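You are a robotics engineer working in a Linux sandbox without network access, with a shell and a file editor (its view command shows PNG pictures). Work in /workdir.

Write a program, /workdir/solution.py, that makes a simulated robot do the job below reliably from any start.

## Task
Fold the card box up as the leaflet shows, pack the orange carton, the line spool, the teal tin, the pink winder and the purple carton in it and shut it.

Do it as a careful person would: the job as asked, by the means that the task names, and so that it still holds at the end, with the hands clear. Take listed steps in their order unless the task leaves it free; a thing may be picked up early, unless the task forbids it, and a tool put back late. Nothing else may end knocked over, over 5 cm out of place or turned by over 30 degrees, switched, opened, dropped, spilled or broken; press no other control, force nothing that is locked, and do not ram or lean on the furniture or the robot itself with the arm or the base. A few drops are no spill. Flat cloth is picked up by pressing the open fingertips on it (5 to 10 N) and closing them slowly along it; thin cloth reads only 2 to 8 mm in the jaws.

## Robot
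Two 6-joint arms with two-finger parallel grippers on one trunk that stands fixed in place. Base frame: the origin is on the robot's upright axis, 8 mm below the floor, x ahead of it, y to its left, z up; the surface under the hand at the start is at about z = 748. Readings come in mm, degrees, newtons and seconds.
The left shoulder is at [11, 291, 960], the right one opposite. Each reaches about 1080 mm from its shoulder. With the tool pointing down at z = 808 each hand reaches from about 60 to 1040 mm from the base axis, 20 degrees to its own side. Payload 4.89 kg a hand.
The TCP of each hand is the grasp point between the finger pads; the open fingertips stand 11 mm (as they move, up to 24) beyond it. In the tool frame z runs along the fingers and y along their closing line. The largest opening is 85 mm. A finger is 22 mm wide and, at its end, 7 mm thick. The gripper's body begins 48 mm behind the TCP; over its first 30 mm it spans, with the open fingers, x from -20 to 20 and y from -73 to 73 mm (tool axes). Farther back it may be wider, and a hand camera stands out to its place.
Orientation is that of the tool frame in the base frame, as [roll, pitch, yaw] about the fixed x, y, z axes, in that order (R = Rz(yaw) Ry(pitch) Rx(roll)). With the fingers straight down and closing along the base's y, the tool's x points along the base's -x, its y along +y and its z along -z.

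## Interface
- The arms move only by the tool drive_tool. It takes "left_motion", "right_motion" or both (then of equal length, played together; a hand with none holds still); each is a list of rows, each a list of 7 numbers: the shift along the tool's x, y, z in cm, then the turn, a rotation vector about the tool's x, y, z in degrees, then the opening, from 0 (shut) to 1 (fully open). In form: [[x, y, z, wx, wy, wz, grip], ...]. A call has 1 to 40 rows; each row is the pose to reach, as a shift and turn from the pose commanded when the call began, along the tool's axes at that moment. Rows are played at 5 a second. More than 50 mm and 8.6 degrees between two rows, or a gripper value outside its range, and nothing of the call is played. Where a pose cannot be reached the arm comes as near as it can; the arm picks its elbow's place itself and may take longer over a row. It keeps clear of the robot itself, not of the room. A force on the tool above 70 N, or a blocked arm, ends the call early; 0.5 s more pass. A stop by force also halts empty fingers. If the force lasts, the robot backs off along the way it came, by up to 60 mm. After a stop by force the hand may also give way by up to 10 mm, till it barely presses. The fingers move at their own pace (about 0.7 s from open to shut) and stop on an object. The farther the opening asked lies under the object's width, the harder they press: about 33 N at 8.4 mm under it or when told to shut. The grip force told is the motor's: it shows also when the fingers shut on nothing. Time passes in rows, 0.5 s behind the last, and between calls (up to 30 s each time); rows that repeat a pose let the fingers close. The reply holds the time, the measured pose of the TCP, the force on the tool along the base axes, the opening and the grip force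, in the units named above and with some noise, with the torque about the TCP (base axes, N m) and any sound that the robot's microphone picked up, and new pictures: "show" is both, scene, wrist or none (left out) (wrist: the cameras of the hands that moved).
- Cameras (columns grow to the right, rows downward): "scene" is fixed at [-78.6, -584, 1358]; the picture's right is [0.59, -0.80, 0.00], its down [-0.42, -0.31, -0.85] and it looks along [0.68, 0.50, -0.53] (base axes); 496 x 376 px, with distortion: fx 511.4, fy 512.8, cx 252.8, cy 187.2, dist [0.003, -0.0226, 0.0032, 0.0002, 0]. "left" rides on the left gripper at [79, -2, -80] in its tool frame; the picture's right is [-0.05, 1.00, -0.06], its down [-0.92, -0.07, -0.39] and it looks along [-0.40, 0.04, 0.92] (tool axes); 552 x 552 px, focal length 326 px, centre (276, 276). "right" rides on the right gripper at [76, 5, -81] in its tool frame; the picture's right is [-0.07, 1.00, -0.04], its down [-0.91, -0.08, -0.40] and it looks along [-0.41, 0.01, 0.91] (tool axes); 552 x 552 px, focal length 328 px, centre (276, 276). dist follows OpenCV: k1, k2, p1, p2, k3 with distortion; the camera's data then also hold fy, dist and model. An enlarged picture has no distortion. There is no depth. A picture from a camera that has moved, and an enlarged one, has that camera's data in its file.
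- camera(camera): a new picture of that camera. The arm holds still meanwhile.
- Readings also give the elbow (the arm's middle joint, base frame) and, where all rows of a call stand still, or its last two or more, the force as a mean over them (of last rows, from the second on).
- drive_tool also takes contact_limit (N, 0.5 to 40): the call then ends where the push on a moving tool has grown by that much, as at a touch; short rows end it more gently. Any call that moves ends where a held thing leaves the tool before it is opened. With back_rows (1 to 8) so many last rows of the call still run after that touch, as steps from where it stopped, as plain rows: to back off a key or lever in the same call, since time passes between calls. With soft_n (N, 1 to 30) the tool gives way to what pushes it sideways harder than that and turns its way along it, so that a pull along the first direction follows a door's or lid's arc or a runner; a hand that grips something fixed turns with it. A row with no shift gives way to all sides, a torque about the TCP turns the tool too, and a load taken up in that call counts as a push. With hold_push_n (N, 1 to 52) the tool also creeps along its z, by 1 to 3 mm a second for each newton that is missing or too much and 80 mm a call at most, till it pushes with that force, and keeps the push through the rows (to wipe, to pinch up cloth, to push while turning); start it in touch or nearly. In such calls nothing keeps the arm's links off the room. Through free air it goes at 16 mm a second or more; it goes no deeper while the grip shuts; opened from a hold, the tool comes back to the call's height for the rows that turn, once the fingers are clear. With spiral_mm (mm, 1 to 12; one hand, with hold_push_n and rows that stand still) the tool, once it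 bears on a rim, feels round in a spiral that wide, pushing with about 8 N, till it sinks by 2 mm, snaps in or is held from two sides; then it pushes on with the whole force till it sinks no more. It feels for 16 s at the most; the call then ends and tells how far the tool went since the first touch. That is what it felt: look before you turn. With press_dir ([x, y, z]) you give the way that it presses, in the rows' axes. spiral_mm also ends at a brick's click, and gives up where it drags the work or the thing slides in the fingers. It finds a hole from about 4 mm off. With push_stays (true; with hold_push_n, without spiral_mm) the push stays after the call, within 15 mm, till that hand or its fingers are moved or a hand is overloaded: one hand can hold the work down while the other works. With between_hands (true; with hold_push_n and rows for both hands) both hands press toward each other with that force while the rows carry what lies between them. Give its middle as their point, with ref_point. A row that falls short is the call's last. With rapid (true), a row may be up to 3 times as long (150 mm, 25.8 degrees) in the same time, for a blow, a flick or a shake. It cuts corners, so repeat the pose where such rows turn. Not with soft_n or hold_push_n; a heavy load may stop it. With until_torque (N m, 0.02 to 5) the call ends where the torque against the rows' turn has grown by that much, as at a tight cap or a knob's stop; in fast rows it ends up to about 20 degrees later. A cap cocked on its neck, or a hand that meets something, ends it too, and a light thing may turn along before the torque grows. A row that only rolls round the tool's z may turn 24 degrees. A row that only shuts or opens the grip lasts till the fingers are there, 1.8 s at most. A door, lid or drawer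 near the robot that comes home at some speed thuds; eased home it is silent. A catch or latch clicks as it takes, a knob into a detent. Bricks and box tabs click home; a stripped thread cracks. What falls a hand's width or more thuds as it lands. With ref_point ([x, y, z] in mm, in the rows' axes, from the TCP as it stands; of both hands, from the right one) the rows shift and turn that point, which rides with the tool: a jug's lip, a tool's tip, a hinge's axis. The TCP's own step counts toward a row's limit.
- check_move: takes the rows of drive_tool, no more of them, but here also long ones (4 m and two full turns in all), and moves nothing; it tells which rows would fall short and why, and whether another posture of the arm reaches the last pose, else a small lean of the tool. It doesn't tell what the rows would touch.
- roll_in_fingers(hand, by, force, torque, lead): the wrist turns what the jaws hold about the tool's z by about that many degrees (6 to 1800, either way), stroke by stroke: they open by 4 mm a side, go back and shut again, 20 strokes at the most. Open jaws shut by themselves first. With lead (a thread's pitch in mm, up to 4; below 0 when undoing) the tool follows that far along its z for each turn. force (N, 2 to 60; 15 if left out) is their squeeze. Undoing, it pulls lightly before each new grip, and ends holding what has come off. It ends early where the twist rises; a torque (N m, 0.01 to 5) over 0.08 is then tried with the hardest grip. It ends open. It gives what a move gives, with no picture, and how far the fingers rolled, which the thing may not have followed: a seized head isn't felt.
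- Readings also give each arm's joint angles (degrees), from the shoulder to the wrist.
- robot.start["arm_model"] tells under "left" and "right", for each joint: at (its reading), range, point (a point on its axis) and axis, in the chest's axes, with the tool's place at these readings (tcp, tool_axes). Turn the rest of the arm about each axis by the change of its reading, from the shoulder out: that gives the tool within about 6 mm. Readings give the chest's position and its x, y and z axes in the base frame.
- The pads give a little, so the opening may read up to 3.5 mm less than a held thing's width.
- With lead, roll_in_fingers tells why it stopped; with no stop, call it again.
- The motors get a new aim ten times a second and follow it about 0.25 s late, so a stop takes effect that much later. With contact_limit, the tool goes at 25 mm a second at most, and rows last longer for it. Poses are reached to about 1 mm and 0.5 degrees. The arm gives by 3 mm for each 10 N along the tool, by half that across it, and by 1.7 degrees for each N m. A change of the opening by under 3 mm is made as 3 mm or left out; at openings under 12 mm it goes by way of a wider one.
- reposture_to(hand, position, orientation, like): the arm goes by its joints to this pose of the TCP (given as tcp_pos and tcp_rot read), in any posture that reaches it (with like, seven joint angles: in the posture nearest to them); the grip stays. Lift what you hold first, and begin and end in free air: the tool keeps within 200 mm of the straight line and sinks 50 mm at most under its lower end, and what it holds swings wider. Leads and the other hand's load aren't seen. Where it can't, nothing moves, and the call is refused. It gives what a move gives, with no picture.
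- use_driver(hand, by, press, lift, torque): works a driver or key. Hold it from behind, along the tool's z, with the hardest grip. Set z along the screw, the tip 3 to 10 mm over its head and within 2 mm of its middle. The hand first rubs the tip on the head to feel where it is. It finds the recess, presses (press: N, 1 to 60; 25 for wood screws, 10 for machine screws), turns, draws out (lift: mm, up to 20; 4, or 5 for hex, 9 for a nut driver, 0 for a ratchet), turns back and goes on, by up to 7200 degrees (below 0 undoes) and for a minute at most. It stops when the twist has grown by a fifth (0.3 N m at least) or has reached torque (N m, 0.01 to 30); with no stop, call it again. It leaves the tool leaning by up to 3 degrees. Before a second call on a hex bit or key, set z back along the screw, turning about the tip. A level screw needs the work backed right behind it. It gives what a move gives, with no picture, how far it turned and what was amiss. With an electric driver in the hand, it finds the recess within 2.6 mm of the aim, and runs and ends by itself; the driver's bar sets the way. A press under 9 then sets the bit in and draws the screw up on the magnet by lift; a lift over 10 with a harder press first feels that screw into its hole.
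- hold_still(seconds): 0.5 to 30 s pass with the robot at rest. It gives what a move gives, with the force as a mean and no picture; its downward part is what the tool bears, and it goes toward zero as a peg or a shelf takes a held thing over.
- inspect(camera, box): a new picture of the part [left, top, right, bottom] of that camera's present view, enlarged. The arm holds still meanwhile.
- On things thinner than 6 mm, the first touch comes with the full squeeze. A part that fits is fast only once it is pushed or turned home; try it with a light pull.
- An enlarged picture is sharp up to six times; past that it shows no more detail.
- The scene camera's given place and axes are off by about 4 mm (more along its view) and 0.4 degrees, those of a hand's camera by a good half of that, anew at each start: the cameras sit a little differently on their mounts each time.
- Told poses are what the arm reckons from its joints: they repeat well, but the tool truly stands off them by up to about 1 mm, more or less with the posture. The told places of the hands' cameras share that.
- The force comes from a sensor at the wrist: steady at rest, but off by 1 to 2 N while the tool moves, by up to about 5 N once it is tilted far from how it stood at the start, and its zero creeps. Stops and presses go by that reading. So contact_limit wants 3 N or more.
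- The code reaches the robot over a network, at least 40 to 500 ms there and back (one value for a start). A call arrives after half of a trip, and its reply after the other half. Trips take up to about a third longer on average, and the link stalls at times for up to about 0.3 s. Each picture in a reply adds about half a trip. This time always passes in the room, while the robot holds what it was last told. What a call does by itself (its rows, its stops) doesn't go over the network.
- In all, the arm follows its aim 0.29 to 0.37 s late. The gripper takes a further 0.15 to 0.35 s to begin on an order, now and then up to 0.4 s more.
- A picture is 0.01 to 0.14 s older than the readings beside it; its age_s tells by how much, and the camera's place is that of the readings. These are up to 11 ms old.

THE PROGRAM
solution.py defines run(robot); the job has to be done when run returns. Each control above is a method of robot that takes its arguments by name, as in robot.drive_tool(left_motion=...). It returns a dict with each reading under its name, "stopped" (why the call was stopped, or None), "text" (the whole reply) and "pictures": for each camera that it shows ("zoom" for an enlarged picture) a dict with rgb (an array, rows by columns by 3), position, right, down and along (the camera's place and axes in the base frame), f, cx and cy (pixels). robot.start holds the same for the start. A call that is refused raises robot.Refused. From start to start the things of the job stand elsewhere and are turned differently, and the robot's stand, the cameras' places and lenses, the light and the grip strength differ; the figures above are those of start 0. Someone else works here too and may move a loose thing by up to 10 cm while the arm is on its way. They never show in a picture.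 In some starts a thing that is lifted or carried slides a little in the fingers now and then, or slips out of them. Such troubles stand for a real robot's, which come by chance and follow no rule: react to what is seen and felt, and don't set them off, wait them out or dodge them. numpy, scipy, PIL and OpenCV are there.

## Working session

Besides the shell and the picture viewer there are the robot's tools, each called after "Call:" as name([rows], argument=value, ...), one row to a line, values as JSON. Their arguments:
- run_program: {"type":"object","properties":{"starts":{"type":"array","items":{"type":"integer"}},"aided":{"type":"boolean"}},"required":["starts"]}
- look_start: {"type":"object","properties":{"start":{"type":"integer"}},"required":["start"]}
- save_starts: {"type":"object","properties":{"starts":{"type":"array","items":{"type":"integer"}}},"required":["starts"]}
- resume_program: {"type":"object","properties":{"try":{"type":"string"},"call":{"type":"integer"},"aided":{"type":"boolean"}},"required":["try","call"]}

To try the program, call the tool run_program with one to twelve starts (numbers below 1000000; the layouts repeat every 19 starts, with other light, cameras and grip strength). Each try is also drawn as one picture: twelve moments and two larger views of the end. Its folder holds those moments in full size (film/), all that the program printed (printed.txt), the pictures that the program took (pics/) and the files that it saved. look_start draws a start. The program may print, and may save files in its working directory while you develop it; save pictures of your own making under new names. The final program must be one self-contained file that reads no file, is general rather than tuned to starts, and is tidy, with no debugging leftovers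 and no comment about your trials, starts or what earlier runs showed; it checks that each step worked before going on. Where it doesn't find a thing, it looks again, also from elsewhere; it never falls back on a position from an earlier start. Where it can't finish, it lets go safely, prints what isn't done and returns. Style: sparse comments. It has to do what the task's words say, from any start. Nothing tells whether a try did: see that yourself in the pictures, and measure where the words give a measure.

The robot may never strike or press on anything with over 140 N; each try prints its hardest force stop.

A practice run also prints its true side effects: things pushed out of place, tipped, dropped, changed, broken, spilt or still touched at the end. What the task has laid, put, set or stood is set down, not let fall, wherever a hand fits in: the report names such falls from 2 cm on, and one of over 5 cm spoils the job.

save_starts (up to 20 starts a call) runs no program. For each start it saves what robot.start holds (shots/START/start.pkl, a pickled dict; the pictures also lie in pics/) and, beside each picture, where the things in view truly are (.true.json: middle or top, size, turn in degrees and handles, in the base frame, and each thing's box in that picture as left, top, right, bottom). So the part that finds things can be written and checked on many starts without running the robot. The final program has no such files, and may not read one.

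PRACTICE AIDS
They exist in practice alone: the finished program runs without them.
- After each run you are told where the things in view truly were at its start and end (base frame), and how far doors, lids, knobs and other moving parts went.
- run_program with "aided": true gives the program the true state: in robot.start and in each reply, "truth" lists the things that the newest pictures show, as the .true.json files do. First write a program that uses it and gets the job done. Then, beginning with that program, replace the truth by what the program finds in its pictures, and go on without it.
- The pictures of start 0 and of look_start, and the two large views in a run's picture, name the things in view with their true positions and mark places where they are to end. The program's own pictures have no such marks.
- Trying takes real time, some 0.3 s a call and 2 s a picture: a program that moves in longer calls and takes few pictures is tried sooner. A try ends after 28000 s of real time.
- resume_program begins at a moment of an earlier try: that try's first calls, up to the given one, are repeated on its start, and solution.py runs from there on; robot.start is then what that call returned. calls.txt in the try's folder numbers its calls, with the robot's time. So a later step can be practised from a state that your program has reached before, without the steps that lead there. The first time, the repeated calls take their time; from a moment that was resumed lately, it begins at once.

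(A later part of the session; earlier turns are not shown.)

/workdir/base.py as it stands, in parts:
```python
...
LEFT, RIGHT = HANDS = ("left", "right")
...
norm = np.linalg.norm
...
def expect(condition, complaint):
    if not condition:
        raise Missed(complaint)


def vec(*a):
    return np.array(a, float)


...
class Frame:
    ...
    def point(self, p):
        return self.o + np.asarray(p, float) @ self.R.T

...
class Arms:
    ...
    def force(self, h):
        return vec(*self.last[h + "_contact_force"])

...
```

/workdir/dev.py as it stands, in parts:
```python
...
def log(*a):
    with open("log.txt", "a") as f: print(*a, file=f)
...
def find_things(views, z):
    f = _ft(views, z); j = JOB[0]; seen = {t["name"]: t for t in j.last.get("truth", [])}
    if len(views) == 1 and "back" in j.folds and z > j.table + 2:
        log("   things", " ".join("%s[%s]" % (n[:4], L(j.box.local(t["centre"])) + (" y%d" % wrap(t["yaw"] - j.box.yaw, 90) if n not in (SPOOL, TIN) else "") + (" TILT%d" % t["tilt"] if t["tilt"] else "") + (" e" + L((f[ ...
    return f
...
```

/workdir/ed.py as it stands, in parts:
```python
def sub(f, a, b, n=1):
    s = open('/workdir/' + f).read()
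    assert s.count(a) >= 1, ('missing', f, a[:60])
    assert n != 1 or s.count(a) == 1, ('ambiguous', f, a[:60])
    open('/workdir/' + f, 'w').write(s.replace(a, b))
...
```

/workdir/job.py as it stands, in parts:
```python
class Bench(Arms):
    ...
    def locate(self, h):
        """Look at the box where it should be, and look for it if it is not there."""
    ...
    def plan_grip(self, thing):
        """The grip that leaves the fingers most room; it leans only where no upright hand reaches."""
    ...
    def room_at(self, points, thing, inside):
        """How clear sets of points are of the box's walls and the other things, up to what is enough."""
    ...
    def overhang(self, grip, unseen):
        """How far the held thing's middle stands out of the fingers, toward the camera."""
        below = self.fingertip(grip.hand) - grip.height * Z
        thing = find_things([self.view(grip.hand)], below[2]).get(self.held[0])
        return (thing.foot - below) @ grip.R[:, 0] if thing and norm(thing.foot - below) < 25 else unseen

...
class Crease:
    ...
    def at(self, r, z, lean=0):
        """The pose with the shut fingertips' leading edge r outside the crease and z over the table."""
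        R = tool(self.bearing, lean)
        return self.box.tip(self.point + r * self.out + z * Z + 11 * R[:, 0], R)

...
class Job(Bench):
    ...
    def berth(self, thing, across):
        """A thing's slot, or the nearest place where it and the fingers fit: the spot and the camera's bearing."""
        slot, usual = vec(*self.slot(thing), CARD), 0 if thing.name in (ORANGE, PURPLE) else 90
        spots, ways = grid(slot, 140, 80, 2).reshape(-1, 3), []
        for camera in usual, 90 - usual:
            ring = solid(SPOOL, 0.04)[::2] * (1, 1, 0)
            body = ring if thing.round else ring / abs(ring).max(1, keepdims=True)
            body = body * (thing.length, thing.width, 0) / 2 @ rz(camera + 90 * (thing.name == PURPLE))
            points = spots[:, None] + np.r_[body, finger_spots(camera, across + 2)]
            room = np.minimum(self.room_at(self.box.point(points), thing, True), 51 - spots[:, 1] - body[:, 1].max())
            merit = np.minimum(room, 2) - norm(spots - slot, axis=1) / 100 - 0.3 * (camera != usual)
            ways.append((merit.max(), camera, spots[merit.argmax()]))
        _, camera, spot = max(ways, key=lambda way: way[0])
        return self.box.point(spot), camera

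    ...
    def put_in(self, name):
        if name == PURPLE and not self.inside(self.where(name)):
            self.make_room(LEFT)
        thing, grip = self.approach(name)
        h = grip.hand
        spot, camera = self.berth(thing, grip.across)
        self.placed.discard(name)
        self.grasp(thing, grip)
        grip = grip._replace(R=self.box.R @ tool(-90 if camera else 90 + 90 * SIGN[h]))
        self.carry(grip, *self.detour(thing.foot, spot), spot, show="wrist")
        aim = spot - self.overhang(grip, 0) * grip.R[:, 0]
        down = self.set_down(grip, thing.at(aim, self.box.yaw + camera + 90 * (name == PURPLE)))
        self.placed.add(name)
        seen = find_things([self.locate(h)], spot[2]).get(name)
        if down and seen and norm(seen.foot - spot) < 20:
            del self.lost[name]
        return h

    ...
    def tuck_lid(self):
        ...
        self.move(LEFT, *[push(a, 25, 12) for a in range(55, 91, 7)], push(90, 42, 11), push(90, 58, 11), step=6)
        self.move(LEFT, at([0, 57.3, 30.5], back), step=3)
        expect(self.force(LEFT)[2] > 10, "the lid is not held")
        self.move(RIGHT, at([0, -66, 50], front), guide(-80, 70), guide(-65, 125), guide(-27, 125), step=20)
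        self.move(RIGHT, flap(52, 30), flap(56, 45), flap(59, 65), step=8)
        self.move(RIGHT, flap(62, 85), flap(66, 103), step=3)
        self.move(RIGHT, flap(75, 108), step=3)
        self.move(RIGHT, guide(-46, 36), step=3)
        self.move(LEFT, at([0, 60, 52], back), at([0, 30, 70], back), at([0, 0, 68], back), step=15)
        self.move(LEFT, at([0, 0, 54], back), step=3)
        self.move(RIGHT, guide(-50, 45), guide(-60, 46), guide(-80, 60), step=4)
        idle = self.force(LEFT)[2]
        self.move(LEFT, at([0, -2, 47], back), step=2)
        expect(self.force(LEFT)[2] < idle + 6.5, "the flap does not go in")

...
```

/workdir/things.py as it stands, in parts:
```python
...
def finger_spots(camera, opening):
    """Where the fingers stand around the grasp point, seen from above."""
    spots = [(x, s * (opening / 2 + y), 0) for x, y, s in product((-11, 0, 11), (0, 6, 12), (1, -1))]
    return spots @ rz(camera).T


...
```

View /workdir/v/a.png

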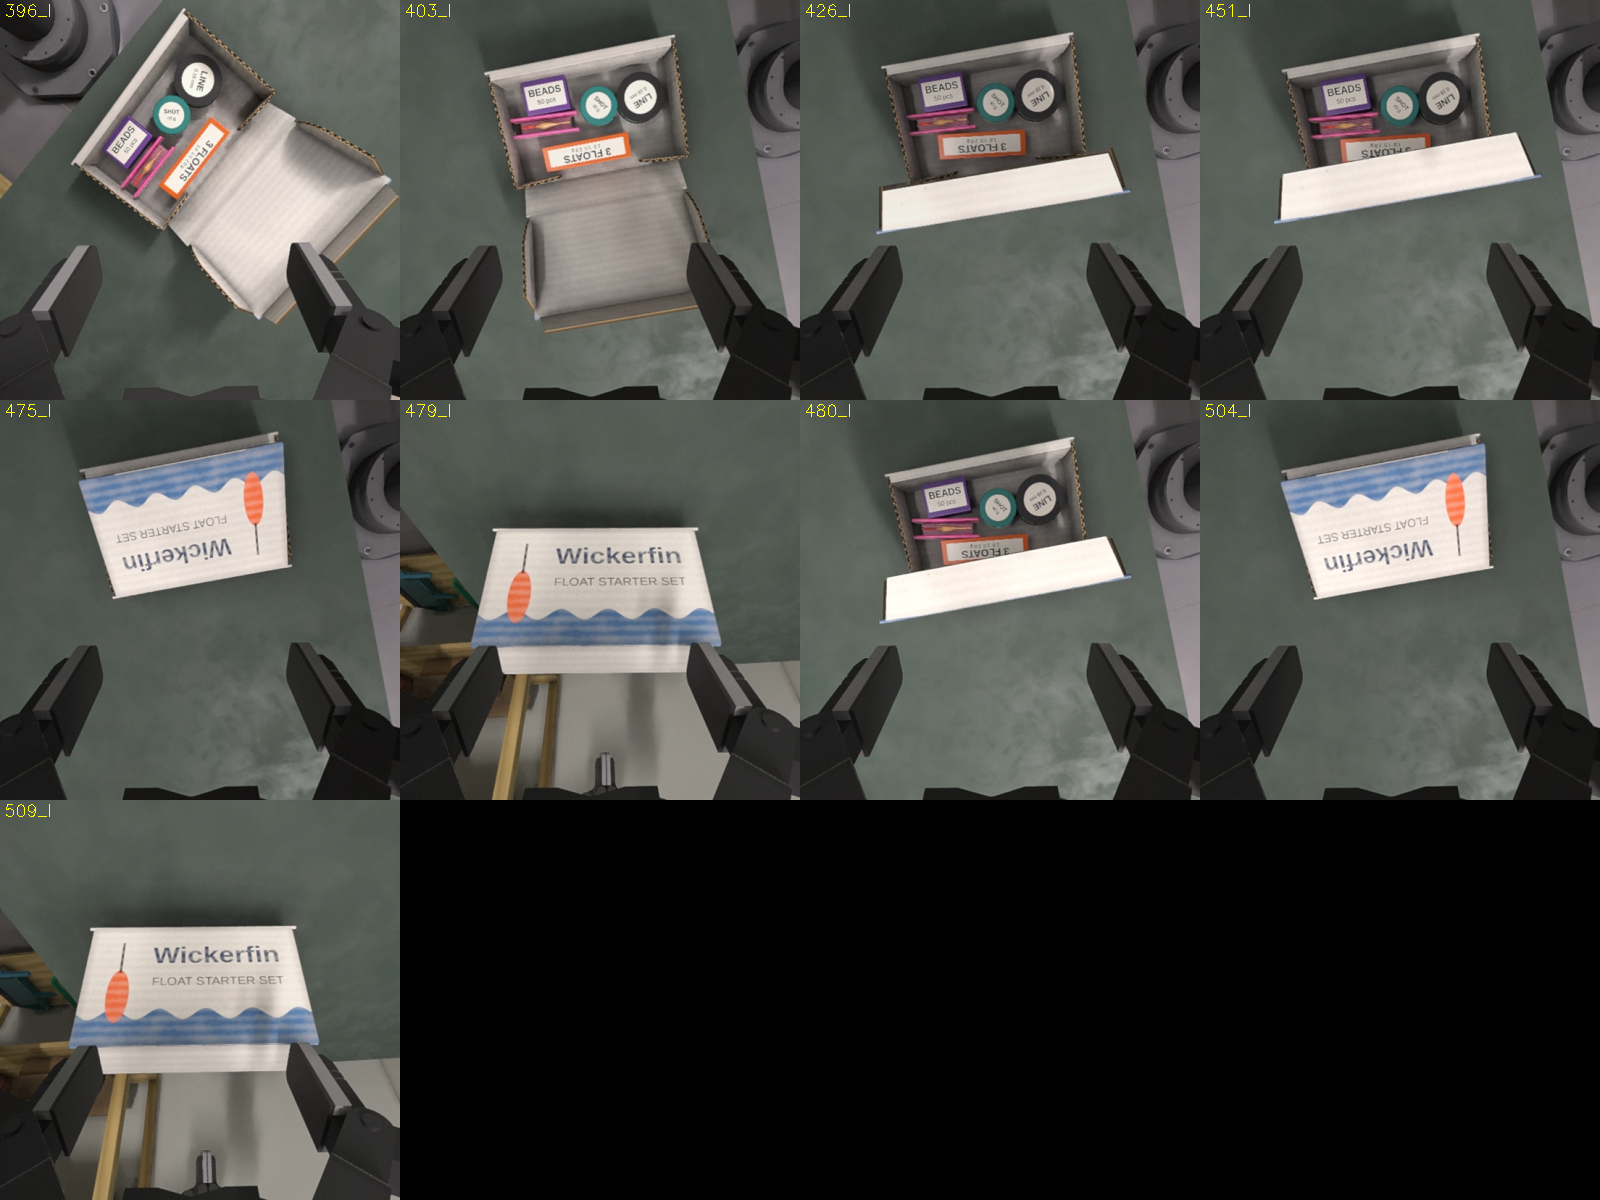

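```bash
cd /workdir && python3 - <<'E'
import glob,re,numpy as np
out=[]
for f in sorted(glob.glob('runs/0[4-7]*/log.txt')):
    for l in open(f):
        m=re.match(r'\d+ t\d+ tuck_lid<shut L\[([^\]]*)\] F\[([^\]]*)\].* r\[',l)
        if m:
            p=np.array(eval(m[1])); F=np.array(eval(m[2]))
            if abs(p[1])<12 and 64<p[2]<80: out.append((round(float(np.linalg.norm(F)),1),f[5:-8],p.tolist()))
out.sort(); print(len(out)); print(out[-8:])
E
cat ed.py
```

```text
30
[(2.2, '046_start14', [-0.2, -0.7, 67.3]), (2.2, '046_start2', [1.1, 0.0, 68.3]), (2.2, '047_start12', [-0.3, 0.6, 66.5]), (2.4, '048_start12', [0.1, 0.0, 68.3]), (2.4, '050_start12', [-0.3, 0.5, 67.8]), (3.0, '046_start3', [-0.8, 0.2, 68.4]), (30.4, '077_start1926', [2.1, 10.5, 75.4]), (42.8, '077_start1926', [2.2, 9.8, 72.9])]
def sub(f, a, b, n=1):
    s = open('/workdir/' + f).read()
    assert s.count(a) >= 1, ('missing', f, a[:60])
    assert n != 1 or s.count(a) == 1, ('ambiguous', f, a[:60])
    open('/workdir/' + f, 'w').write(s.replace(a, b))
def method(f, name, new):
    """Replace a function or method by new text."""
    import re
    s = open('/workdir/' + f).read()
    m = re.search(r'^( *)def %s\(' % name, s, re.M); ind = m.group(1)
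    e = re.search(r'\n+(?= {0,%d}\S)' % len(ind), s[m.end():])
    end = m.end() + e.start() if e else len(s.rstrip())
    open('/workdir/' + f, 'w').write(s[:m.start()] + new.strip('\n') + s[end:])
```

```bash
cd /workdir && python3 - <<'E'
from ed import *
sub('job.py','''            room = np.minimum(self.room_at(self.box.point(points), thing, True), 51 - spots[:, 1] - body[:, 1].max())
''','''            # The ears and the lid's wings and flap need a strip along each wall.
            margin = (vec(84, 48) - abs(spots[:, :2] - (0, 3)) - body[:, :2].max(0)).min(1)
            room = np.minimum(self.room_at(self.box.point(points), thing, True), margin)
''')
sub('job.py','''        self.placed.add(name)
        seen = find_things([self.locate(h)], spot[2]).get(name)
        if down and seen and norm(seen.foot - spot) < 20:
''','''        seen = find_things([self.locate(h)], spot[2]).get(name)
        if down and seen and norm(seen.foot - spot) < 20:
            self.placed.add(name)
''')
sub('job.py','''at([0, 0, 68], back), step=15)
''','''at([0, 0, 68], back), step=15)
        expect(norm(self.force(LEFT)) < 12, "the lid does not come down")
''')
E
grep -n "placed" job.py; grep -h "things .*oran" runs/0[5-7]*/log.txt | wc -l
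```

```text
13:        self.lost, self.scales, self.placed, self.held = {}, {}, set(), None
729:                if name in self.placed or straight and all(off < (8, 20)) or self.plan_grip(thing).room < 2:
743:        self.placed.discard(name)
751:            self.placed.add(name)
249
```

```bash
cd /workdir && ./mk 076_start1926:12 077_start1926:15 'OFFS=[(ORANGE,41,1)]' 'MAXMISS=9'
```

```text
resume 076_start1926 call 248
resume 077_start1926 call 312
```

Call:
resume_program(try="076_start1926", call=248, aided=true)

```text
start 1926: the program ran to its end; ended at 1377 s after 244 calls; force stops 0; side effects: none; picture: runs/078_start1926/film.png
truly, at the start (base frame, mm): card box middle [790.0, 29.0, 738.0], turned -63.0 degrees; orange carton middle [685.0, -253.0, 746.0], turned -99.0 degrees; card box inside top [792.0, 29.0, 739.0], turned -63.0 degrees; line spool middle [748.0, -161.0, 745.0], turned -39.0 degrees; teal tin middle [717.0, 291.0, 746.0], turned -31.0 degrees; pink winder middle [854.0, 272.0, 746.0], turned -115.0 degrees; purple carton middle [850.0, -132.0, 747.0], turned 174.0 degrees; card box left back ear middle [810.0, 162.0, 738.0], turned to 0.0 degrees (shut 90.0, open 0.0); card box left side middle [740.0, 127.0, 738.0], turned to 0.0 degrees (shut 90.0, open 0.0); card box left front ear middle [670.0, 91.0, 738.0], turned to 0.0 degrees (shut 90.0, open 0.0); card box left lid wing middle [882.0, 188.0, 738.0], turned to 0.0 degrees (shut 90.0, open 0.0); card box inner wall middle [681.0, -27.0, 738.0], turned to 0.0 degrees (shut 90.0, open 0.0); card box wall top middle [701.0, -17.0, 738.0], turned to -0.0 degrees (shut 90.0, open 0.0); card box right front ear middle [769.0, -106.0, 738.0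], turned to 0.0 degrees (shut 90.0, open 0.0); card box back wall middle [860.0, 64.0, 738.0], turned to -0.0 degrees (shut 90.0, open 0.0); card box front wall middle [720.0, -7.0, 738.0], turned to -0.0 degrees (shut 90.0, open 0.0)
truly, at the end (base frame, mm): card box middle [717.0, -74.0, 738.0], turned -10.0 degrees; card box wall top middle [707.0, -130.0, 776.0], turned to 87.9 degrees (shut 90.0, open 0.0); card box front wall middle [707.0, -133.0, 757.0], turned to 89.2 degrees (shut 90.0, open 0.0); card box inner wall middle [708.0, -126.0, 758.0], turned to 91.0 degrees (shut 90.0, open 0.0); card box lid flap middle [709.0, -121.0, 761.0], turned to 85.6 degrees (shut 90.0, open 0.0); card box lid middle [719.0, -67.0, 776.0], turned to 93.6 degrees (shut 90.0, open 0.0); card box right side middle [807.0, -90.0, 757.0], turned to 91.8 degrees (shut 90.0, open 0.0); card box left side middle [627.0, -58.0, 757.0], turned to 89.5 degrees (shut 90.0, open 0.0); card box back wall middle [728.0, -15.0, 757.0], turned to 86.7 degrees (shut 90.0, open 0.0)
truly, parts that move: card box left back ear turns from 90 (shut) to 0 (open) degrees: 0 at the start, 0 to 108.4 on the way, 89.2 at the end; card box left side turns from 90 (shut) to 0 (open) degrees: 0 at the start, 0 to 89.5 on the way, 89.5 at the end; card box left front ear turns from 90 (shut) to 0 (open) degrees: 0 at the start, 0 to 89.5 on the way, 89.5 at the end; card box left lid wing turns from 90 (shut) to 0 (open) degrees: 0 at the start, 0 to 92.9 on the way, 92.2 at the end; card box inner wall turns from 90 (shut) to 0 (open) degrees: 0 at the start, 0 to 91 on the way, 91 at the end; card box wall top turns from 90 (shut) to 0 (open) degrees: -0 at the start, -0 to 87.9 on the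 way, 87.9 at the end; card box right front ear turns from 90 (shut) to 0 (open) degrees: 0 at the start, 0 to 89.5 on the way, 89.5 at the end; card box back wall turns from 90 (shut) to 0 (open) degrees: -0 at the start, -0 to 91.6 on the way, 86.7 at the end
Setback: the purple carton is not in the box.
Setback: the fingers met something.
finished
t=1377 BW=86 FW=89 IW=91 LBE=89 LFE=89 LLW=92 LS=89 LID=93 LF=85 RBE=89 RFE=89 RLW=92 RS=91 WT=87
```

Call:
resume_program(try="077_start1926", call=312, aided=true)

```text
start 1926: the program ran to its end; ended at 1137 s after 78 calls; force stops 0; side effects: teal tin was let fall 4 cm into its place; picture: runs/079_start1926/film.png
truly, at the start (base frame, mm): card box middle [790.0, 29.0, 738.0], turned -63.0 degrees; orange carton middle [685.0, -253.0, 746.0], turned -99.0 degrees; card box inside top [792.0, 29.0, 739.0], turned -63.0 degrees; line spool middle [748.0, -161.0, 745.0], turned -39.0 degrees; teal tin middle [717.0, 291.0, 746.0], turned -31.0 degrees; pink winder middle [854.0, 272.0, 746.0], turned -115.0 degrees; purple carton middle [850.0, -132.0, 747.0], turned 174.0 degrees; card box left back ear middle [810.0, 162.0, 738.0], turned to 0.0 degrees (shut 90.0, open 0.0); card box left side middle [740.0, 127.0, 738.0], turned to 0.0 degrees (shut 90.0, open 0.0); card box left front ear middle [670.0, 91.0, 738.0], turned to 0.0 degrees (shut 90.0, open 0.0); card box left lid wing middle [882.0, 188.0, 738.0], turned to 0.0 degrees (shut 90.0, open 0.0); card box inner wall middle [681.0, -27.0, 738.0], turned to 0.0 degrees (shut 90.0, open 0.0); card box wall top middle [701.0, -17.0, 738.0], turned to -0.0 degrees (shut 90.0, open 0.0); card box right front ear middle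 [769.0, -106.0, 738.0], turned to 0.0 degrees (shut 90.0, open 0.0); card box back wall middle [860.0, 64.0, 738.0], turned to -0.0 degrees (shut 90.0, open 0.0); card box front wall middle [720.0, -7.0, 738.0], turned to -0.0 degrees (shut 90.0, open 0.0)
truly, at the end (base frame, mm): card box middle [717.0, -73.0, 738.0], turned -10.0 degrees; card box wall top middle [707.0, -128.0, 776.0], turned to 87.9 degrees (shut 90.0, open 0.0); card box front wall middle [706.0, -132.0, 757.0], turned to 89.2 degrees (shut 90.0, open 0.0); card box inner wall middle [708.0, -125.0, 758.0], turned to 91.0 degrees (shut 90.0, open 0.0); card box lid flap middle [709.0, -120.0, 760.0], turned to 85.2 degrees (shut 90.0, open 0.0); card box lid middle [718.0, -66.0, 775.0], turned to 94.0 degrees (shut 90.0, open 0.0); card box right side middle [806.0, -89.0, 757.0], turned to 91.9 degrees (shut 90.0, open 0.0); card box left side middle [627.0, -57.0, 757.0], turned to 89.5 degrees (shut 90.0, open 0.0); card box back wall middle [727.0, -14.0, 757.0], turned to 86.7 degrees (shut 90.0, open 0.0)
truly, parts that move: card box left back ear turns from 90 (shut) to 0 (open) degrees: 0 at the start, 0 to 99.5 on the way, 89.2 at the end; card box left side turns from 90 (shut) to 0 (open) degrees: 0 at the start, 0 to 89.5 on the way, 89.5 at the end; card box left front ear turns from 90 (shut) to 0 (open) degrees: 0 at the start, 0 to 89.5 on the way, 89.5 at the end; card box left lid wing turns from 90 (shut) to 0 (open) degrees: 0 at the start, 0 to 92.9 on the way, 91.8 at the end; card box inner wall turns from 90 (shut) to 0 (open) degrees: 0 at the start, 0 to 91 on the way, 91 at the end; card box wall top turns from 90 (shut) to 0 (open) degrees: -0 at the start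, -0 to 87.9 on the way, 87.9 at the end; card box right front ear turns from 90 (shut) to 0 (open) degrees: 0 at the start, 0 to 0 on the way, 0 at the end; card box back wall turns from 90 (shut) to 0 (open) degrees: -0 at the start, -0 to 91.1 on the way, 86.7 at the end
Setback: the fingers met something.
finished
t=1137 BW=86 FW=89 IW=91 LBE=89 LFE=89 LLW=91 LS=89 LID=94 LF=85 RBE=89 RFE=89 RLW=90 RS=91 WT=87
```

```bash
cd /workdir && for r in 078 079; do echo "#### $r"; sed -e 's/| .*box\[/| box[/' runs/${r}_start1926/log.txt | sed -n '1,/== step 17/p' | grep -E "==|MISSED|solid|set_down|!|OFF|lower<|things .*(TILT|purp)" | cut -c1-200 | awk 'NR<=150'; done
```

```text
#### 078
== step 12 pack the orange carton call 248
   OFF 41
254 t780 lower<grasp<grasp R[235.0,42.0,6.4] F[0,0,2] w46.6/0
258 t788 set_down<put_in<pack R[-31.2,34.7,47.8] F[1,1,1] w26.3/17
259 t792 set_down<put_in<pack R[-31.8,35.0,9.5] F[-2,1,6] w26.3/17
260 t794 set_down<put_in<pack R[-31.8,35.2,9.0] F[-0,0,1] w32.6/0
261 t796 set_down<put_in<pack R[-31.5,34.8,63.0] F[1,-0,0] w32.6/0
== step 13 pack the line spool call 268
274 t834 lower<grasp<grasp R[264.2,112.1,7.9] F[0,-1,1] w70.3/0
278 t844 set_down<put_in<pack R[-47.7,-10.0,48.6] F[-0,0,1] w50.3/18
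279 t848 set_down<put_in<pack R[-47.9,-10.1,10.2] F[0,0,3] w50.3/19
   ! stopped in row 14 (right hand): touch
280 t850 set_down<put_in<pack R[-47.7,-10.3,10.1] F[-0,1,1] w55.9/0
281 t852 set_down<put_in<pack R[-48.0,-10.4,63.0] F[-0,0,0] w55.9/0
== step 14 pack the teal tin call 282
286 t865 lower<grasp<grasp L[-286.7,68.5,6.6] F[0,1,0] w59.2/0
   things oran[9,35,14 y0 unseen] line[-48,-12,13 unseen] teal[17,-11,60 TILT1 e0,-1]
290 t875 set_down<put_in<pack L[15.8,-11.0,48.8] F[1,-0,-1] w40.0/17
291 t878 set_down<put_in<pack L[16.0,-11.2,9.7] F[-0,0,0] w40.0/17
   ! stopped in row 14 (left hand): touch
292 t880 set_down<put_in<pack L[16.1,-11.2,9.7] F[-0,0,-0] w45.9/0
293 t882 set_down<put_in<pack L[16.1,-11.7,63.2] F[0,-0,-0] w45.9/0
296 t891 lower<nudge<pack L[52.2,-8.7,6.9] F[0,0,-0] w0.0/31
== step 15 pack the pink winder call 299
302 t908 lower<grasp<grasp L[-315.0,220.7,8.2] F[0,1,-0] w40.3/0
   things oran[9,35,14 y0 unseen] line[-56,-12,13 unseen] teal[-11,-8,14 unseen] pink[48,-5,61 y0 TILT1 e-0,-0]
306 t919 set_down<put_in<pack L[46.1,-3.6,47.4] F[0,-0,-1] w20.4/17
307 t923 set_down<put_in<pack L[46.2,-3.9,9.4] F[0,1,0] w20.4/17
   ! stopped in row 14 (left hand): touch
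308 t924 set_down<put_in<pack L[46.2,-3.9,9.8] F[0,1,-0] w26.6/0
309 t926 set_down<put_in<pack L[46.1,-4.3,62.7] F[0,0,-0] w26.6/0
== step 16 pack the purple carton call 310
314 t940 lower<grasp<grasp R[239.0,231.6,7.0] F[-1,0,1] w67.3/0
   things oran[9,37,14 y2 unseen] line[-56,-12,13 unseen] teal[-11,-8,14 unseen] pink[47,-3,14 y0 unseen] purp[-11,-14,58 y0 TILT1 e-0,1]
318 t950 set_down<put_in<pack R[-11.5,-12.5,48.6] F[1,0,1] w45.9/12
319 t953 set_down<put_in<pack R[-11.8,-12.5,30.0] F[-0,-0,1] w45.9/12
   ! stopped in row 9 (right hand): touch
320 t954 set_down<put_in<pack R[-12.0,-12.3,30.1] F[0,1,1] w52.2/0
321 t956 set_down<put_in<pack R[-12.6,-12.9,62.8] F[0,0,0] w52.2/0
   things oran[9,37,14 y2 e0,-0] line[-56,-12,13 e0,1] teal[-11,-8,14 unseen] pink[47,-4,14 y0 e-0,-1] purp[-11,-13,34 y0 e-1,-3]
   things oran[9,37,14 y2 e0,-0] line[-56,-12,13 e0,1] teal[-11,-8,14 unseen] pink[47,-4,14 y0 e-0,-1] purp[-11,-13,34 y0 e-1,-3]
   solid purple carton true ('-11,-13,34', 0) fit ('-11,-14,29', 1, 'doubt 0.44')
330 t981 lower<grasp<grasp L[-11.1,-13.2,32.7] F[1,-0,0] w55.1/0
335 t991 set_down<lay_flat<recover L[-195.5,-22.8,36.6] F[1,0,-0] w34.0/12
336 t994 set_down<lay_flat<recover L[-195.4,-22.6,10.6] F[-0,0,0] w34.0/13
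   ! stopped in row 11 (left hand): touch
337 t995 set_down<lay_flat<recover L[-195.5,-22.6,10.5] F[0,0,0] w40.0/0
338 t997 set_down<lay_flat<recover L[-195.3,-22.4,51.9] F[0,-0,-0] w40.3/0
345 t1016 lower<grasp<grasp L[-194.8,-22.2,7.5] F[0,-0,-0] w68.1/0
   things oran[9,37,14 y2 unseen] line[-56,-12,13 unseen] teal[-11,-8,14 unseen] pink[47,-4,14 y0 unseen] purp[-11,-13,60 y0 TILT1 e1,-1]
349 t1023 set_down<put_in<pack L[-10.3,-12.8,48.9] F[1,0,-0] w45.9/10
350 t1025 set_down<put_in<pack L[-10.6,-13.0,28.2] F[0,0,1] w45.9/10
   ! stopped in row 9 (left hand): touch
351 t1027 set_down<put_in<pack L[-10.1,-12.3,28.2] F[0,1,1] w52.5/0
352 t1028 set_down<put_in<pack L[-10.4,-13.0,63.1] F[-0,-0,-0] w52.5/0
   things oran[9,38,14 y1 e0,-1] line[-56,-11,13 e1,-1] teal[-11,-7,14 unseen] pink[47,-3,14 y0 e0,-2] purp[-11,-12,34 y0 e-0,-4]
   things oran[9,38,14 y1 e0,-1] line[-56,-11,13 e1,-1] teal[-11,-7,14 unseen] pink[47,-3,14 y0 e0,-2] purp[-11,-12,34 y0 e-0,-4]
   solid purple carton true ('-11,-12,34', 0) fit ('-11,-12,29', 0, 'doubt 0.53')
360 t1048 lower<grasp<grasp L[-10.5,-11.9,33.5] F[0,-0,0] w55.1/0
365 t1057 set_down<lay_flat<recover L[-200.1,-15.8,37.1] F[1,0,0] w34.0/12
366 t1060 set_down<lay_flat<recover L[-200.0,-15.9,11.3] F[0,0,1] w34.0/12
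   ! stopped in row 11 (left hand): touch
367 t1062 set_down<lay_flat<recover L[-200.2,-16.0,10.9] F[1,-0,-0] w40.0/0
368 t1063 set_down<lay_flat<recover L[-199.8,-15.8,51.7] F[-0,0,-0] w40.3/0
375 t1081 lower<grasp<grasp L[-200.4,-16.9,7.5] F[0,-1,-0] w67.0/0
   things oran[9,38,14 y1 unseen] line[-56,-11,13 unseen] teal[-11,-7,14 unseen] pink[47,-3,14 y0 unseen] purp[-11,-11,59 y0 e-0,-0]
379 t1089 set_down<put_in<pack L[-11.3,-10.3,49.4] F[-0,1,-1] w45.9/13
380 t1091 set_down<put_in<pack L[-11.5,-10.5,29.4] F[0,0,2] w45.9/12
   ! stopped in row 9 (left hand): touch
381 t1093 set_down<put_in<pack L[-11.3,-10.4,29.4] F[0,0,1] w52.2/0
382 t1094 set_down<put_in<pack L[-11.2,-10.6,62.6] F[0,-1,0] w52.2/0
   things oran[9,38,14 y1 e0,-1] line[-56,-11,13 e0,-1] teal[-11,-7,14 unseen] pink[47,-3,14 y0 e0,-2] purp[-11,-10,34 y0 e-1,-4]
   things oran[9,38,14 y1 e0,-1] line[-56,-11,13 e0,-1] teal[-11,-7,14 unseen] pink[47,-3,14 y0 e0,-2] purp[-11,-10,34 y0 e-1,-4]
   solid purple carton true ('-11,-10,34', 0) fit ('-11,-10,30', 1, 'doubt 0.45')
390 t1114 lower<grasp<grasp L[-10.4,-9.9,34.1] F[0,-0,1] w55.1/0
395 t1124 set_down<lay_flat<recover L[-199.9,-15.8,36.7] F[-0,0,-1] w33.7/16
396 t1126 set_down<lay_flat<recover L[-200.0,-15.4,12.5] F[-0,1,-0] w33.7/16
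   ! stopped in row 11 (left hand): touch
397 t1128 set_down<lay_flat<recover L[-199.9,-15.3,12.1] F[0,-0,-1] w40.0/0
398 t1130 set_down<lay_flat<recover L[-199.9,-16.3,51.4] F[0,0,-0] w40.0/0
   MISSED 402 pack ('purple carton',) the purple carton is not in the box
406 t1151 lower<grasp<grasp L[-200.3,-15.5,7.5] F[1,0,0] w67.3/0
   things oran[9,38,14 y2 unseen] line[-56,-11,13 unseen] teal[-11,-7,14 unseen] pink[47,-3,14 y0 unseen] purp[-9,-12,59 y1 e-1,-1]
410 t1159 set_down<put_in<pack L[-10.9,-13.5,48.5] F[0,0,0] w45.9/13
411 t1162 set_down<put_in<pack L[-11.2,-13.6,29.8] F[1,1,1] w45.9/13
   ! stopped in row 9 (left hand): touch
412 t1163 set_down<put_in<pack L[-11.4,-13.4,29.9] F[-0,2,0] w52.2/0
413 t1165 set_down<put_in<pack L[-9.8,-13.1,63.1] F[0,-0,-0] w52.2/0
   things oran[9,38,14 y1 e1,-1] line[-56,-11,13 e1,-0] teal[-11,-7,14 unseen] pink[47,-2,14 y0 e1,-2] purp[-11,-12,34 y0 e0,-4]
   things oran[9,38,14 y1 e1,-1] line[-56,-11,13 e1,-0] teal[-11,-7,14 unseen] pink[47,-2,14 y0 e1,-2] purp[-11,-12,34 y0 e0,-4]
   solid purple carton true ('-11,-12,34', 0) fit ('-11,-13,29', 2, 'doubt 0.53')
421 t1184 lower<grasp<grasp L[-10.9,-12.3,32.7] F[0,-0,-1] w55.9/0
426 t1195 set_down<lay_flat<recover L[-200.3,-14.6,37.4] F[-0,1,0] w34.0/12
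427 t1198 set_down<lay_flat<recover L[-200.4,-14.7,10.4] F[1,0,1] w34.0/12
   ! stopped in row 11 (left hand): touch
428 t1200 set_down<lay_flat<recover L[-200.3,-14.9,10.1] F[0,0,1] w40.3/0
429 t1201 set_down<lay_flat<recover L[-200.1,-14.3,52.2] F[-0,-0,-0] w40.3/0
436 t1222 lower<grasp<grasp L[-199.9,-14.3,7.6] F[0,0,-0] w67.3/0
   things oran[9,38,14 y1 unseen] line[-56,-11,13 unseen] teal[-11,-7,14 unseen] pink[47,-2,14 y0 unseen] purp[55,-30,59 y0 TILT1 e1,-0]
440 t1230 set_down<put_in<pack L[55.1,-28.9,48.7] F[0,-0,-1] w45.9/12
441 t1232 set_down<put_in<pack L[55.1,-28.8,29.1] F[-0,-0,0] w45.9/12
   ! stopped in row 9 (left hand): touch
442 t1234 set_down<put_in<pack L[55.1,-29.2,29.5] F[-0,-0,-1] w52.2/0
443 t1236 set_down<put_in<pack L[54.1,-28.8,63.1] F[1,0,-1] w52.2/0
   things oran[9,38,14 y2 e-0,-0] line[-56,-11,13 e0,-1] teal[-11,-7,14 e0,0] pink[47,-1,14 y0 e-0,-2] purp[53,-28,23 y0 TILT40 e4,-1]
   things oran[9,38,14 y2 e-0,-0] line[-56,-11,13 e0,-1] teal[-11,-7,14 e0,0] pink[47,-1,14 y0 e-0,-2] purp[53,-28,23 y0 TILT40 e4,-1]
   solid purple carton true ('53,-28,23', 40) fit ('53,-26,20', 62, 'doubt 0.91')
452 t1258 lower<grasp<grasp R[53.5,-26.4,34.3] F[-0,0,3] w55.5/0
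   ! stopped in row 6 (right hand): touch
   MISSED 452 pack ('purple carton',) the fingers met something
   things oran[9,38,14 y2 e0,-0] line[-57,-10,13 e1,-1] teal[-12,-7,14 e0,0] pink[46,-1,14 y0 e0,-1] purp[53,-28,23 y0 TILT39 e3,-1]
   solid purple carton true ('53,-28,23', 39) fit ('52,-26,19', 27, 'doubt 0.52')
== step 17 shut the lid call 461
#### 079
== step 15 pack the pink winder call 312
   ! left hand out of reach, approached as far as the arm can: row 3 (row 3: joint 3 at its end (1 is at the shoulder); short by 7.0 mm and 7.0 degrees)
316 t939 lower<grasp<grasp L[-315.4,219.3,7.4] F[0,-0,-0] w39.6/0
320 t949 set_down<put_in<pack L[66.7,2.3,48.3] F[-1,-0,-0] w20.4/17
321 t952 set_down<put_in<pack L[67.0,2.7,29.4] F[-0,1,1] w20.4/17
   ! stopped in row 9 (left hand): touch
322 t954 set_down<put_in<pack L[67.0,2.3,29.4] F[0,0,-0] w26.6/0
323 t955 set_down<put_in<pack L[66.6,1.5,62.9] F[0,-0,-0] w26.6/0
   things oran[10,36,14 y0 e0,-1] line[-59,-8,13 e0,-1] teal[16,-11,14 e-0,-0] pink[64,2,27 y0 TILT21 e3,0]
   things oran[10,36,14 y0 e0,-1] line[-59,-8,13 e0,-1] teal[16,-11,14 e-0,-0] pink[64,2,27 y0 TILT21 e3,0]
   solid pink winder true ('64,2,27', 21) fit ('64,3,26', 21, 'doubt 0.20')
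332 t978 lower<grasp<grasp R[64.4,2.9,33.7] F[-1,0,2] w29.2/0
   ! stopped in row 7 (right hand): touch
   MISSED 332 pack ('pink winder',) the fingers met something
   things oran[10,36,14 y0 e-0,-1] line[-60,-9,13 e1,-1] teal[15,-11,14 e0,-0] pink[74,7,15 y-16 TILT90 e1,1]
   solid pink winder true ('74,7,15', 90) fit ('74,7,15', 88, 'doubt 0.40')
== step 16 pack the purple carton call 341
   things oran[11,35,14 y0 e-0,-1] line[-59,-9,13 e1,-1] teal[16,-12,14 e0,1] pink[75,6,15 y-16 TILT90 e1,1]
345 t1014 lower<nudge<make_room L[51.9,-10.8,7.6] F[0,0,1] w0.0/32
   things oran[11,36,14 y0 e1,-1] line[-59,-9,13 e1,-1] teal[-3,-9,14 e0,0] pink[75,7,15 y-32 TILT90 e1,1]
   things oran[11,36,14 y0 unseen] line[-59,-9,13 unseen] teal[-3,-9,14 unseen] pink[75,7,15 y-32 TILT90 unseen]
352 t1031 lower<grasp<grasp R[232.6,232.4,6.3] F[-1,1,2] w67.3/0
   things oran[11,36,14 y0 unseen] line[-59,-9,13 e65,-3] teal[-3,-9,14 unseen] pink[75,7,15 y-32 TILT90 unseen] purp[47,-15,59 y0 TILT1 e-1,1]
356 t1041 set_down<put_in<pack R[45.7,-14.8,48.9] F[-1,0,2] w45.9/12
357 t1044 set_down<put_in<pack R[45.8,-14.9,10.2] F[-1,1,3] w45.9/12
   ! stopped in row 14 (right hand): touch
358 t1046 set_down<put_in<pack R[45.8,-14.8,10.2] F[-1,0,2] w52.5/0
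359 t1048 set_down<put_in<pack R[46.0,-15.1,63.3] F[-0,1,1] w52.2/0
   things oran[9,45,14 y-1 e0,-0] line[-59,-9,13 e-0,-0] teal[-4,-8,14 e-1,0] pink[75,7,15 y-35 TILT90 e-0,-0] purp[46,-11,15 y1 e-0,-1]
   things oran[9,45,14 y-1 e0,-0] line[-59,-9,13 e-0,-0] teal[-4,-8,14 e-1,0] pink[75,7,15 y-35 TILT90 e-0,-0] purp[46,-11,15 y1 e-0,-1]
== step 17 shut the lid call 360
```

```bash
cd /workdir && python3 - <<'E'
from ed import *
sub('job.py','''                if name in self.placed or straight and all(off < (8, 20)) or self.plan_grip(thing).room < 2:
                    break
''','''                hemmed_in = self.plan_grip(thing).room < self.tries - 1
                if name in self.placed or straight and all(off < (8, 20)) or hemmed_in:
                    break
''')
sub('job.py','np.r_[body, finger_spots(camera, across + 2)]','np.r_[body, body / 3, finger_spots(camera, across + 2)]')
E
grep -n "def pack" -A16 job.py; ./mk 076_start1926:12 'OFFS=[(ORANGE,41,1)]' 'MAXMISS=9'
```

```text
721:    def pack(self, name):
722-        h = LEFT
723-        self.locate(h)
724-        for _ in range(3):
725-            thing = self.where(name)
726-            if self.inside(thing):
727-                off = abs(self.box.local(thing.foot)[:2] - self.slot(thing))
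728-                straight = thing.round or abs(wrap(thing.yaw - self.box.yaw - 90 * (name != ORANGE), 180)) < 12
729-                hemmed_in = self.plan_grip(thing).room < self.tries - 1
730-                if name in self.placed or straight and all(off < (8, 20)) or hemmed_in:
731-                    break
732-            h = self.put_in(name)
733-        expect(self.inside(self.where(name)), f"the {name} is not in the box")
734-        if name == TIN:
735-            row = sum(map(self.breadth, (SPOOL, TIN)))
736-            self.nudge(h, TIN, -1, row - np.clip(row + self.breadth(PURPLE) + self.breadth(WINDER) - 64, 72, 81))
737-
resume 076_start1926 call 248
```

```bash
cd /workdir && python3 - <<'E'
from ed import *
sub('job.py','''                hemmed_in = self.plan_grip(thing).room < self.tries - 1
                if name in self.placed or straight and all(off < (8, 20)) or hemmed_in:
''','''                in_place = name in self.placed or straight and all(off < (8, 20))
                if in_place or self.plan_grip(thing).room < self.tries - 1:
''')
E
./mk 076_start1926:12 'OFFS=[(ORANGE,41,1)]' 'MAXMISS=9'
```

```text
resume 076_start1926 call 248
```

Call:
resume_program(try="076_start1926", call=248, aided=true)

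```text
start 1926: the program ran to its end; ended at 1060 s after 112 calls; force stops 0; side effects: none; picture: runs/080_start1926/film.png
truly, at the start (base frame, mm): card box middle [790.0, 29.0, 738.0], turned -63.0 degrees; orange carton middle [685.0, -253.0, 746.0], turned -99.0 degrees; card box inside top [792.0, 29.0, 739.0], turned -63.0 degrees; line spool middle [748.0, -161.0, 745.0], turned -39.0 degrees; teal tin middle [717.0, 291.0, 746.0], turned -31.0 degrees; pink winder middle [854.0, 272.0, 746.0], turned -115.0 degrees; purple carton middle [850.0, -132.0, 747.0], turned 174.0 degrees; card box left back ear middle [810.0, 162.0, 738.0], turned to 0.0 degrees (shut 90.0, open 0.0); card box left side middle [740.0, 127.0, 738.0], turned to 0.0 degrees (shut 90.0, open 0.0); card box left front ear middle [670.0, 91.0, 738.0], turned to 0.0 degrees (shut 90.0, open 0.0); card box left lid wing middle [882.0, 188.0, 738.0], turned to 0.0 degrees (shut 90.0, open 0.0); card box inner wall middle [681.0, -27.0, 738.0], turned to 0.0 degrees (shut 90.0, open 0.0); card box wall top middle [701.0, -17.0, 738.0], turned to -0.0 degrees (shut 90.0, open 0.0); card box right front ear middle [769.0, -106.0, 738.0], turned to 0.0 degrees (shut 90.0, open 0.0); card box back wall middle [860.0, 64.0, 738.0], turned to -0.0 degrees (shut 90.0, open 0.0); card box front wall middle [720.0, -7.0, 738.0], turned to -0.0 degrees (shut 90.0, open 0.0)
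truly, at the end (base frame, mm): card box middle [716.0, -74.0, 738.0], turned -11.0 degrees; card box wall top middle [705.0, -129.0, 776.0], turned to 87.9 degrees (shut 90.0, open 0.0); card box front wall middle [705.0, -132.0, 757.0], turned to 89.2 degrees (shut 90.0, open 0.0); card box inner wall middle [706.0, -125.0, 758.0], turned to 91.0 degrees (shut 90.0, open 0.0); card box lid flap middle [707.0, -121.0, 761.0], turned to 85.7 degrees (shut 90.0, open 0.0); card box lid middle [717.0, -67.0, 776.0], turned to 93.5 degrees (shut 90.0, open 0.0); card box right lid wing middle [802.0, -85.0, 762.0], turned to 92.6 degrees (shut 90.0, open 0.0); card box right side middle [805.0, -91.0, 757.0], turned to 92.0 degrees (shut 90.0, open 0.0); card box left side middle [626.0, -57.0, 757.0], turned to 89.3 degrees (shut 90.0, open 0.0); card box back wall middle [727.0, -15.0, 757.0], turned to 86.7 degrees (shut 90.0, open 0.0)
truly, parts that move: card box left back ear turns from 90 (shut) to 0 (open) degrees: 0 at the start, 0 to 95.7 on the way, 89.2 at the end; card box left side turns from 90 (shut) to 0 (open) degrees: 0 at the start, 0 to 89.3 on the way, 89.3 at the end; card box left front ear turns from 90 (shut) to 0 (open) degrees: 0 at the start, 0 to 89.5 on the way, 89.5 at the end; card box left lid wing turns from 90 (shut) to 0 (open) degrees: 0 at the start, 0 to 92.9 on the way, 92.1 at the end; card box inner wall turns from 90 (shut) to 0 (open) degrees: 0 at the start, 0 to 91 on the way, 91 at the end; card box wall top turns from 90 (shut) to 0 (open) degrees: -0 at the start, -0 to 87.9 on the way, 87.9 at the end; card box right front ear turns from 90 (shut) to 0 (open) degrees: 0 at the start, 0 to 0 on the way, 0 at the end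; card box back wall turns from 90 (shut) to 0 (open) degrees: -0 at the start, -0 to 90.9 on the way, 86.7 at the end
finished
t=1060 BW=86 FW=89 IW=91 LBE=89 LFE=89 LLW=92 LS=89 LID=93 LF=85 RBE=89 RFE=89 RLW=92 RS=92 WT=87
```

```bash
cd /workdir && sed -e 's/| .*box\[/| box[/' runs/080_start1926/log.txt | sed -n '1,/== step 17/p' | grep -E "==|MISSED|solid|OFF|lower<|things .* e-?[0-9]" | uniq | cut -c1-180
```

```text
== step 12 pack the orange carton call 248
   OFF 41
254 t780 lower<grasp<grasp R[235.9,42.5,7.1] F[-0,0,1] w46.6/0
   things oran[9,34,58 y0 e-0,1]
   things oran[9,35,14 y0 e0,0]
   things oran[9,35,14 y0 e0,1]
271 t825 lower<grasp<grasp R[8.8,35.0,10.2] F[-0,0,1] w34.4/0
   things oran[9,35,59 y0 e0,1]
   things oran[-31,35,59 y0 TILT1 e-0,-0]
   things oran[-32,36,14 y0 e0,-1]
== step 13 pack the line spool call 279
282 t850 lower<grasp<grasp R[264.1,111.3,6.8] F[-0,1,1] w70.3/0
   things oran[-32,36,14 y0 unseen] line[-49,-13,58 e0,1]
   things oran[-32,35,14 y0 e-0,0] line[-47,-13,13 e-0,-0]
== step 14 pack the teal tin call 290
294 t880 lower<grasp<grasp L[-284.9,68.4,6.8] F[0,0,-0] w59.9/0
   things oran[-32,35,14 y0 unseen] line[-47,-13,13 unseen] teal[16,-12,59 e1,-1]
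   things oran[-32,35,14 y0 e1,-0] line[-48,-13,13 e1,-0] teal[16,-11,14 e1,-1]
304 t906 lower<nudge<pack L[51.8,-11.0,7.3] F[-0,-0,0] w0.0/32
   things oran[-31,35,14 y0 e0,-0] line[-55,-13,13 e1,-0] teal[-10,-8,14 e0,0]
== step 15 pack the pink winder call 307
310 t922 lower<grasp<grasp L[-313.1,219.0,7.0] F[0,-0,-0] w40.0/0
   things oran[-31,35,14 y0 unseen] line[-55,-13,13 unseen] teal[-10,-8,14 unseen] pink[62,2,58 y0 e0,-1]
   things oran[-31,35,14 y0 e0,-0] line[-55,-13,13 e0,-1] teal[-10,-8,14 e0,0] pink[64,3,14 y0 e0,-0]
== step 16 pack the purple carton call 318
322 t954 lower<grasp<grasp R[238.5,232.0,6.3] F[0,1,2] w67.3/0
   things oran[-31,35,14 y0 unseen] line[-55,-13,13 e56,3] teal[-10,-8,14 unseen] pink[64,3,14 y0 unseen] purp[33,-10,58 y0 e-1,0]
   things oran[-32,35,14 y0 e-0,0] line[-55,-13,13 e-0,-0] teal[-10,-8,14 e-0,0] pink[64,3,14 y0 e0,0] purp[34,-9,15 y0 e-0,-0]
== step 17 shut the lid call 330
```

```bash
cd /workdir && python3 - <<'E'
from ed import *
sub('job.py','norm(thing.foot - below) < 25 else unseen','norm(thing.foot - below) < thing.radius else unseen')
E
awk 'length>120' job.py; ./mk 076_start1926:12 'DROPS=[(ORANGE,25,28,54,0),(SPOOL,30,-20,54,0),(TIN,-40,-12,54,0),(WINDER,10,0,54,0),(PURPLE,55,-10,54,0)]' 'MAXMISS=9'
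```

```text
resume 076_start1926 call 248
```

Call:
resume_program(try="076_start1926", call=248, aided=true)

```text
start 1926: the program ran to its end; ended at 1593 s after 301 calls; force stops 0; side effects: set box hangs over the edge; line spool was let fall 3 cm into its place; picture: runs/081_start1926/film.png
truly, at the start (base frame, mm): card box middle [790.0, 29.0, 738.0], turned -63.0 degrees; orange carton middle [685.0, -253.0, 746.0], turned -99.0 degrees; card box inside top [792.0, 29.0, 739.0], turned -63.0 degrees; line spool middle [748.0, -161.0, 745.0], turned -39.0 degrees; teal tin middle [717.0, 291.0, 746.0], turned -31.0 degrees; pink winder middle [854.0, 272.0, 746.0], turned -115.0 degrees; purple carton middle [850.0, -132.0, 747.0], turned 174.0 degrees; card box left back ear middle [810.0, 162.0, 738.0], turned to 0.0 degrees (shut 90.0, open 0.0); card box left side middle [740.0, 127.0, 738.0], turned to 0.0 degrees (shut 90.0, open 0.0); card box left front ear middle [670.0, 91.0, 738.0], turned to 0.0 degrees (shut 90.0, open 0.0); card box left lid wing middle [882.0, 188.0, 738.0], turned to 0.0 degrees (shut 90.0, open 0.0); card box inner wall middle [681.0, -27.0, 738.0], turned to 0.0 degrees (shut 90.0, open 0.0); card box wall top middle [701.0, -17.0, 738.0], turned to -0.0 degrees (shut 90.0, open 0.0); card box right front ear middle [769.0, -106.0, 738.0], turned to 0.0 degrees (shut 90.0, open 0.0); card box back wall middle [860.0, 64.0, 738.0], turned to -0.0 degrees (shut 90.0, open 0.0); card box front wall middle [720.0, -7.0, 738.0], turned to -0.0 degrees (shut 90.0, open 0.0)
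truly, at the end (base frame, mm): card box middle [563.0, 37.0, 738.0], turned -106.0 degrees; orange carton middle [609.0, 58.0, 749.0], turned 74.0 degrees; card box inside top [565.0, 37.0, 739.0], turned -106.0 degrees; line spool middle [539.0, -14.0, 748.0], turned -52.0 degrees; teal tin middle [555.0, 37.0, 749.0], turned 168.0 degrees; pink winder middle [565.0, 85.0, 750.0], turned -81.0 degrees; purple carton middle [582.0, -21.0, 758.0], turned 67.0 degrees; card box right lid wing middle [663.0, -81.0, 804.0], turned to 93.1 degrees (shut 90.0, open 0.0); card box right back ear middle [598.0, -45.0, 756.0], turned to 89.1 degrees (shut 90.0, open 0.0); card box lid middle [692.0, 0.0, 791.0], turned to -0.0 degrees (shut 90.0, open 0.0); card box lid flap middle [732.0, -11.0, 837.0], turned to 63.6 degrees (shut 90.0, open 0.0); card box right side middle [538.0, -50.0, 757.0], turned to 91.9 degrees (shut 90.0, open 0.0); card box wall top middle [509.0, 52.0, 776.0], turned to 87.9 degrees (shut 90.0, open 0.0); card box back wall middle [635.0, 17.0, 749.0], turned to 35.1 degrees (shut 90.0, open 0.0); card box inner wall middle [513.0, 51.0, 758.0], turned to 91.0 degrees (shut 90.0, open 0.0); card box front wall middle [506.0, 53.0, 757.0], turned to 89.2 degrees (shut 90.0, open 0.0)
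truly, parts that move: card box left back ear turns from 90 (shut) to 0 (open) degrees: 0 at the start, 0 to 94.2 on the way, 92.4 at the end; card box left side turns from 90 (shut) to 0 (open) degrees: 0 at the start, 0 to 89.4 on the way, 89.4 at the end; card box left front ear turns from 90 (shut) to 0 (open) degrees: 0 at the start, 0 to 89.5 on the way, 89.5 at the end; card box left lid wing turns from 90 (shut) to 0 (open) degrees: 0 at the start, 0 to 92.9 on the way, 92.8 at the end; card box inner wall turns from 90 (shut) to 0 (open) degrees: 0 at the start, 0 to 91 on the way, 91 at the end; card box wall top turns from 90 (shut) to 0 (open) degrees: -0 at the start, -0 to 87.9 on the way, 87.9 at the end; card box right front ear turns from 90 (shut) to 0 (open) degrees: 0 at the start, 0 to 89.5 on the way, 89.5 at the end; card box back wall turns from 90 (shut) to 0 (open) degrees: -0 at the start, -0 to 35.2 on the way, 35.1 at the end
Setback: test drop.
Setback: test drop.
Setback: test drop.
Setback: the teal tin is not to be seen.
Setback: the teal tin is not to be seen.
Setback: the teal tin is not to be seen.
Setback: test drop.
Setback: test drop.
Setback: the fingers met something.
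Setback: the fingers met something.
Setback: the fingers met something.
Setback: the fingers met something.
Setback: the fingers met something.
ENDED in step 16 Missed('the fingers met something')
t=1593 BW=35 FW=89 IW=91 LBE=92 LFE=89 LLW=92 LS=89 LF=63 RBE=89 RFE=89 RLW=93 RS=91 WT=87
```

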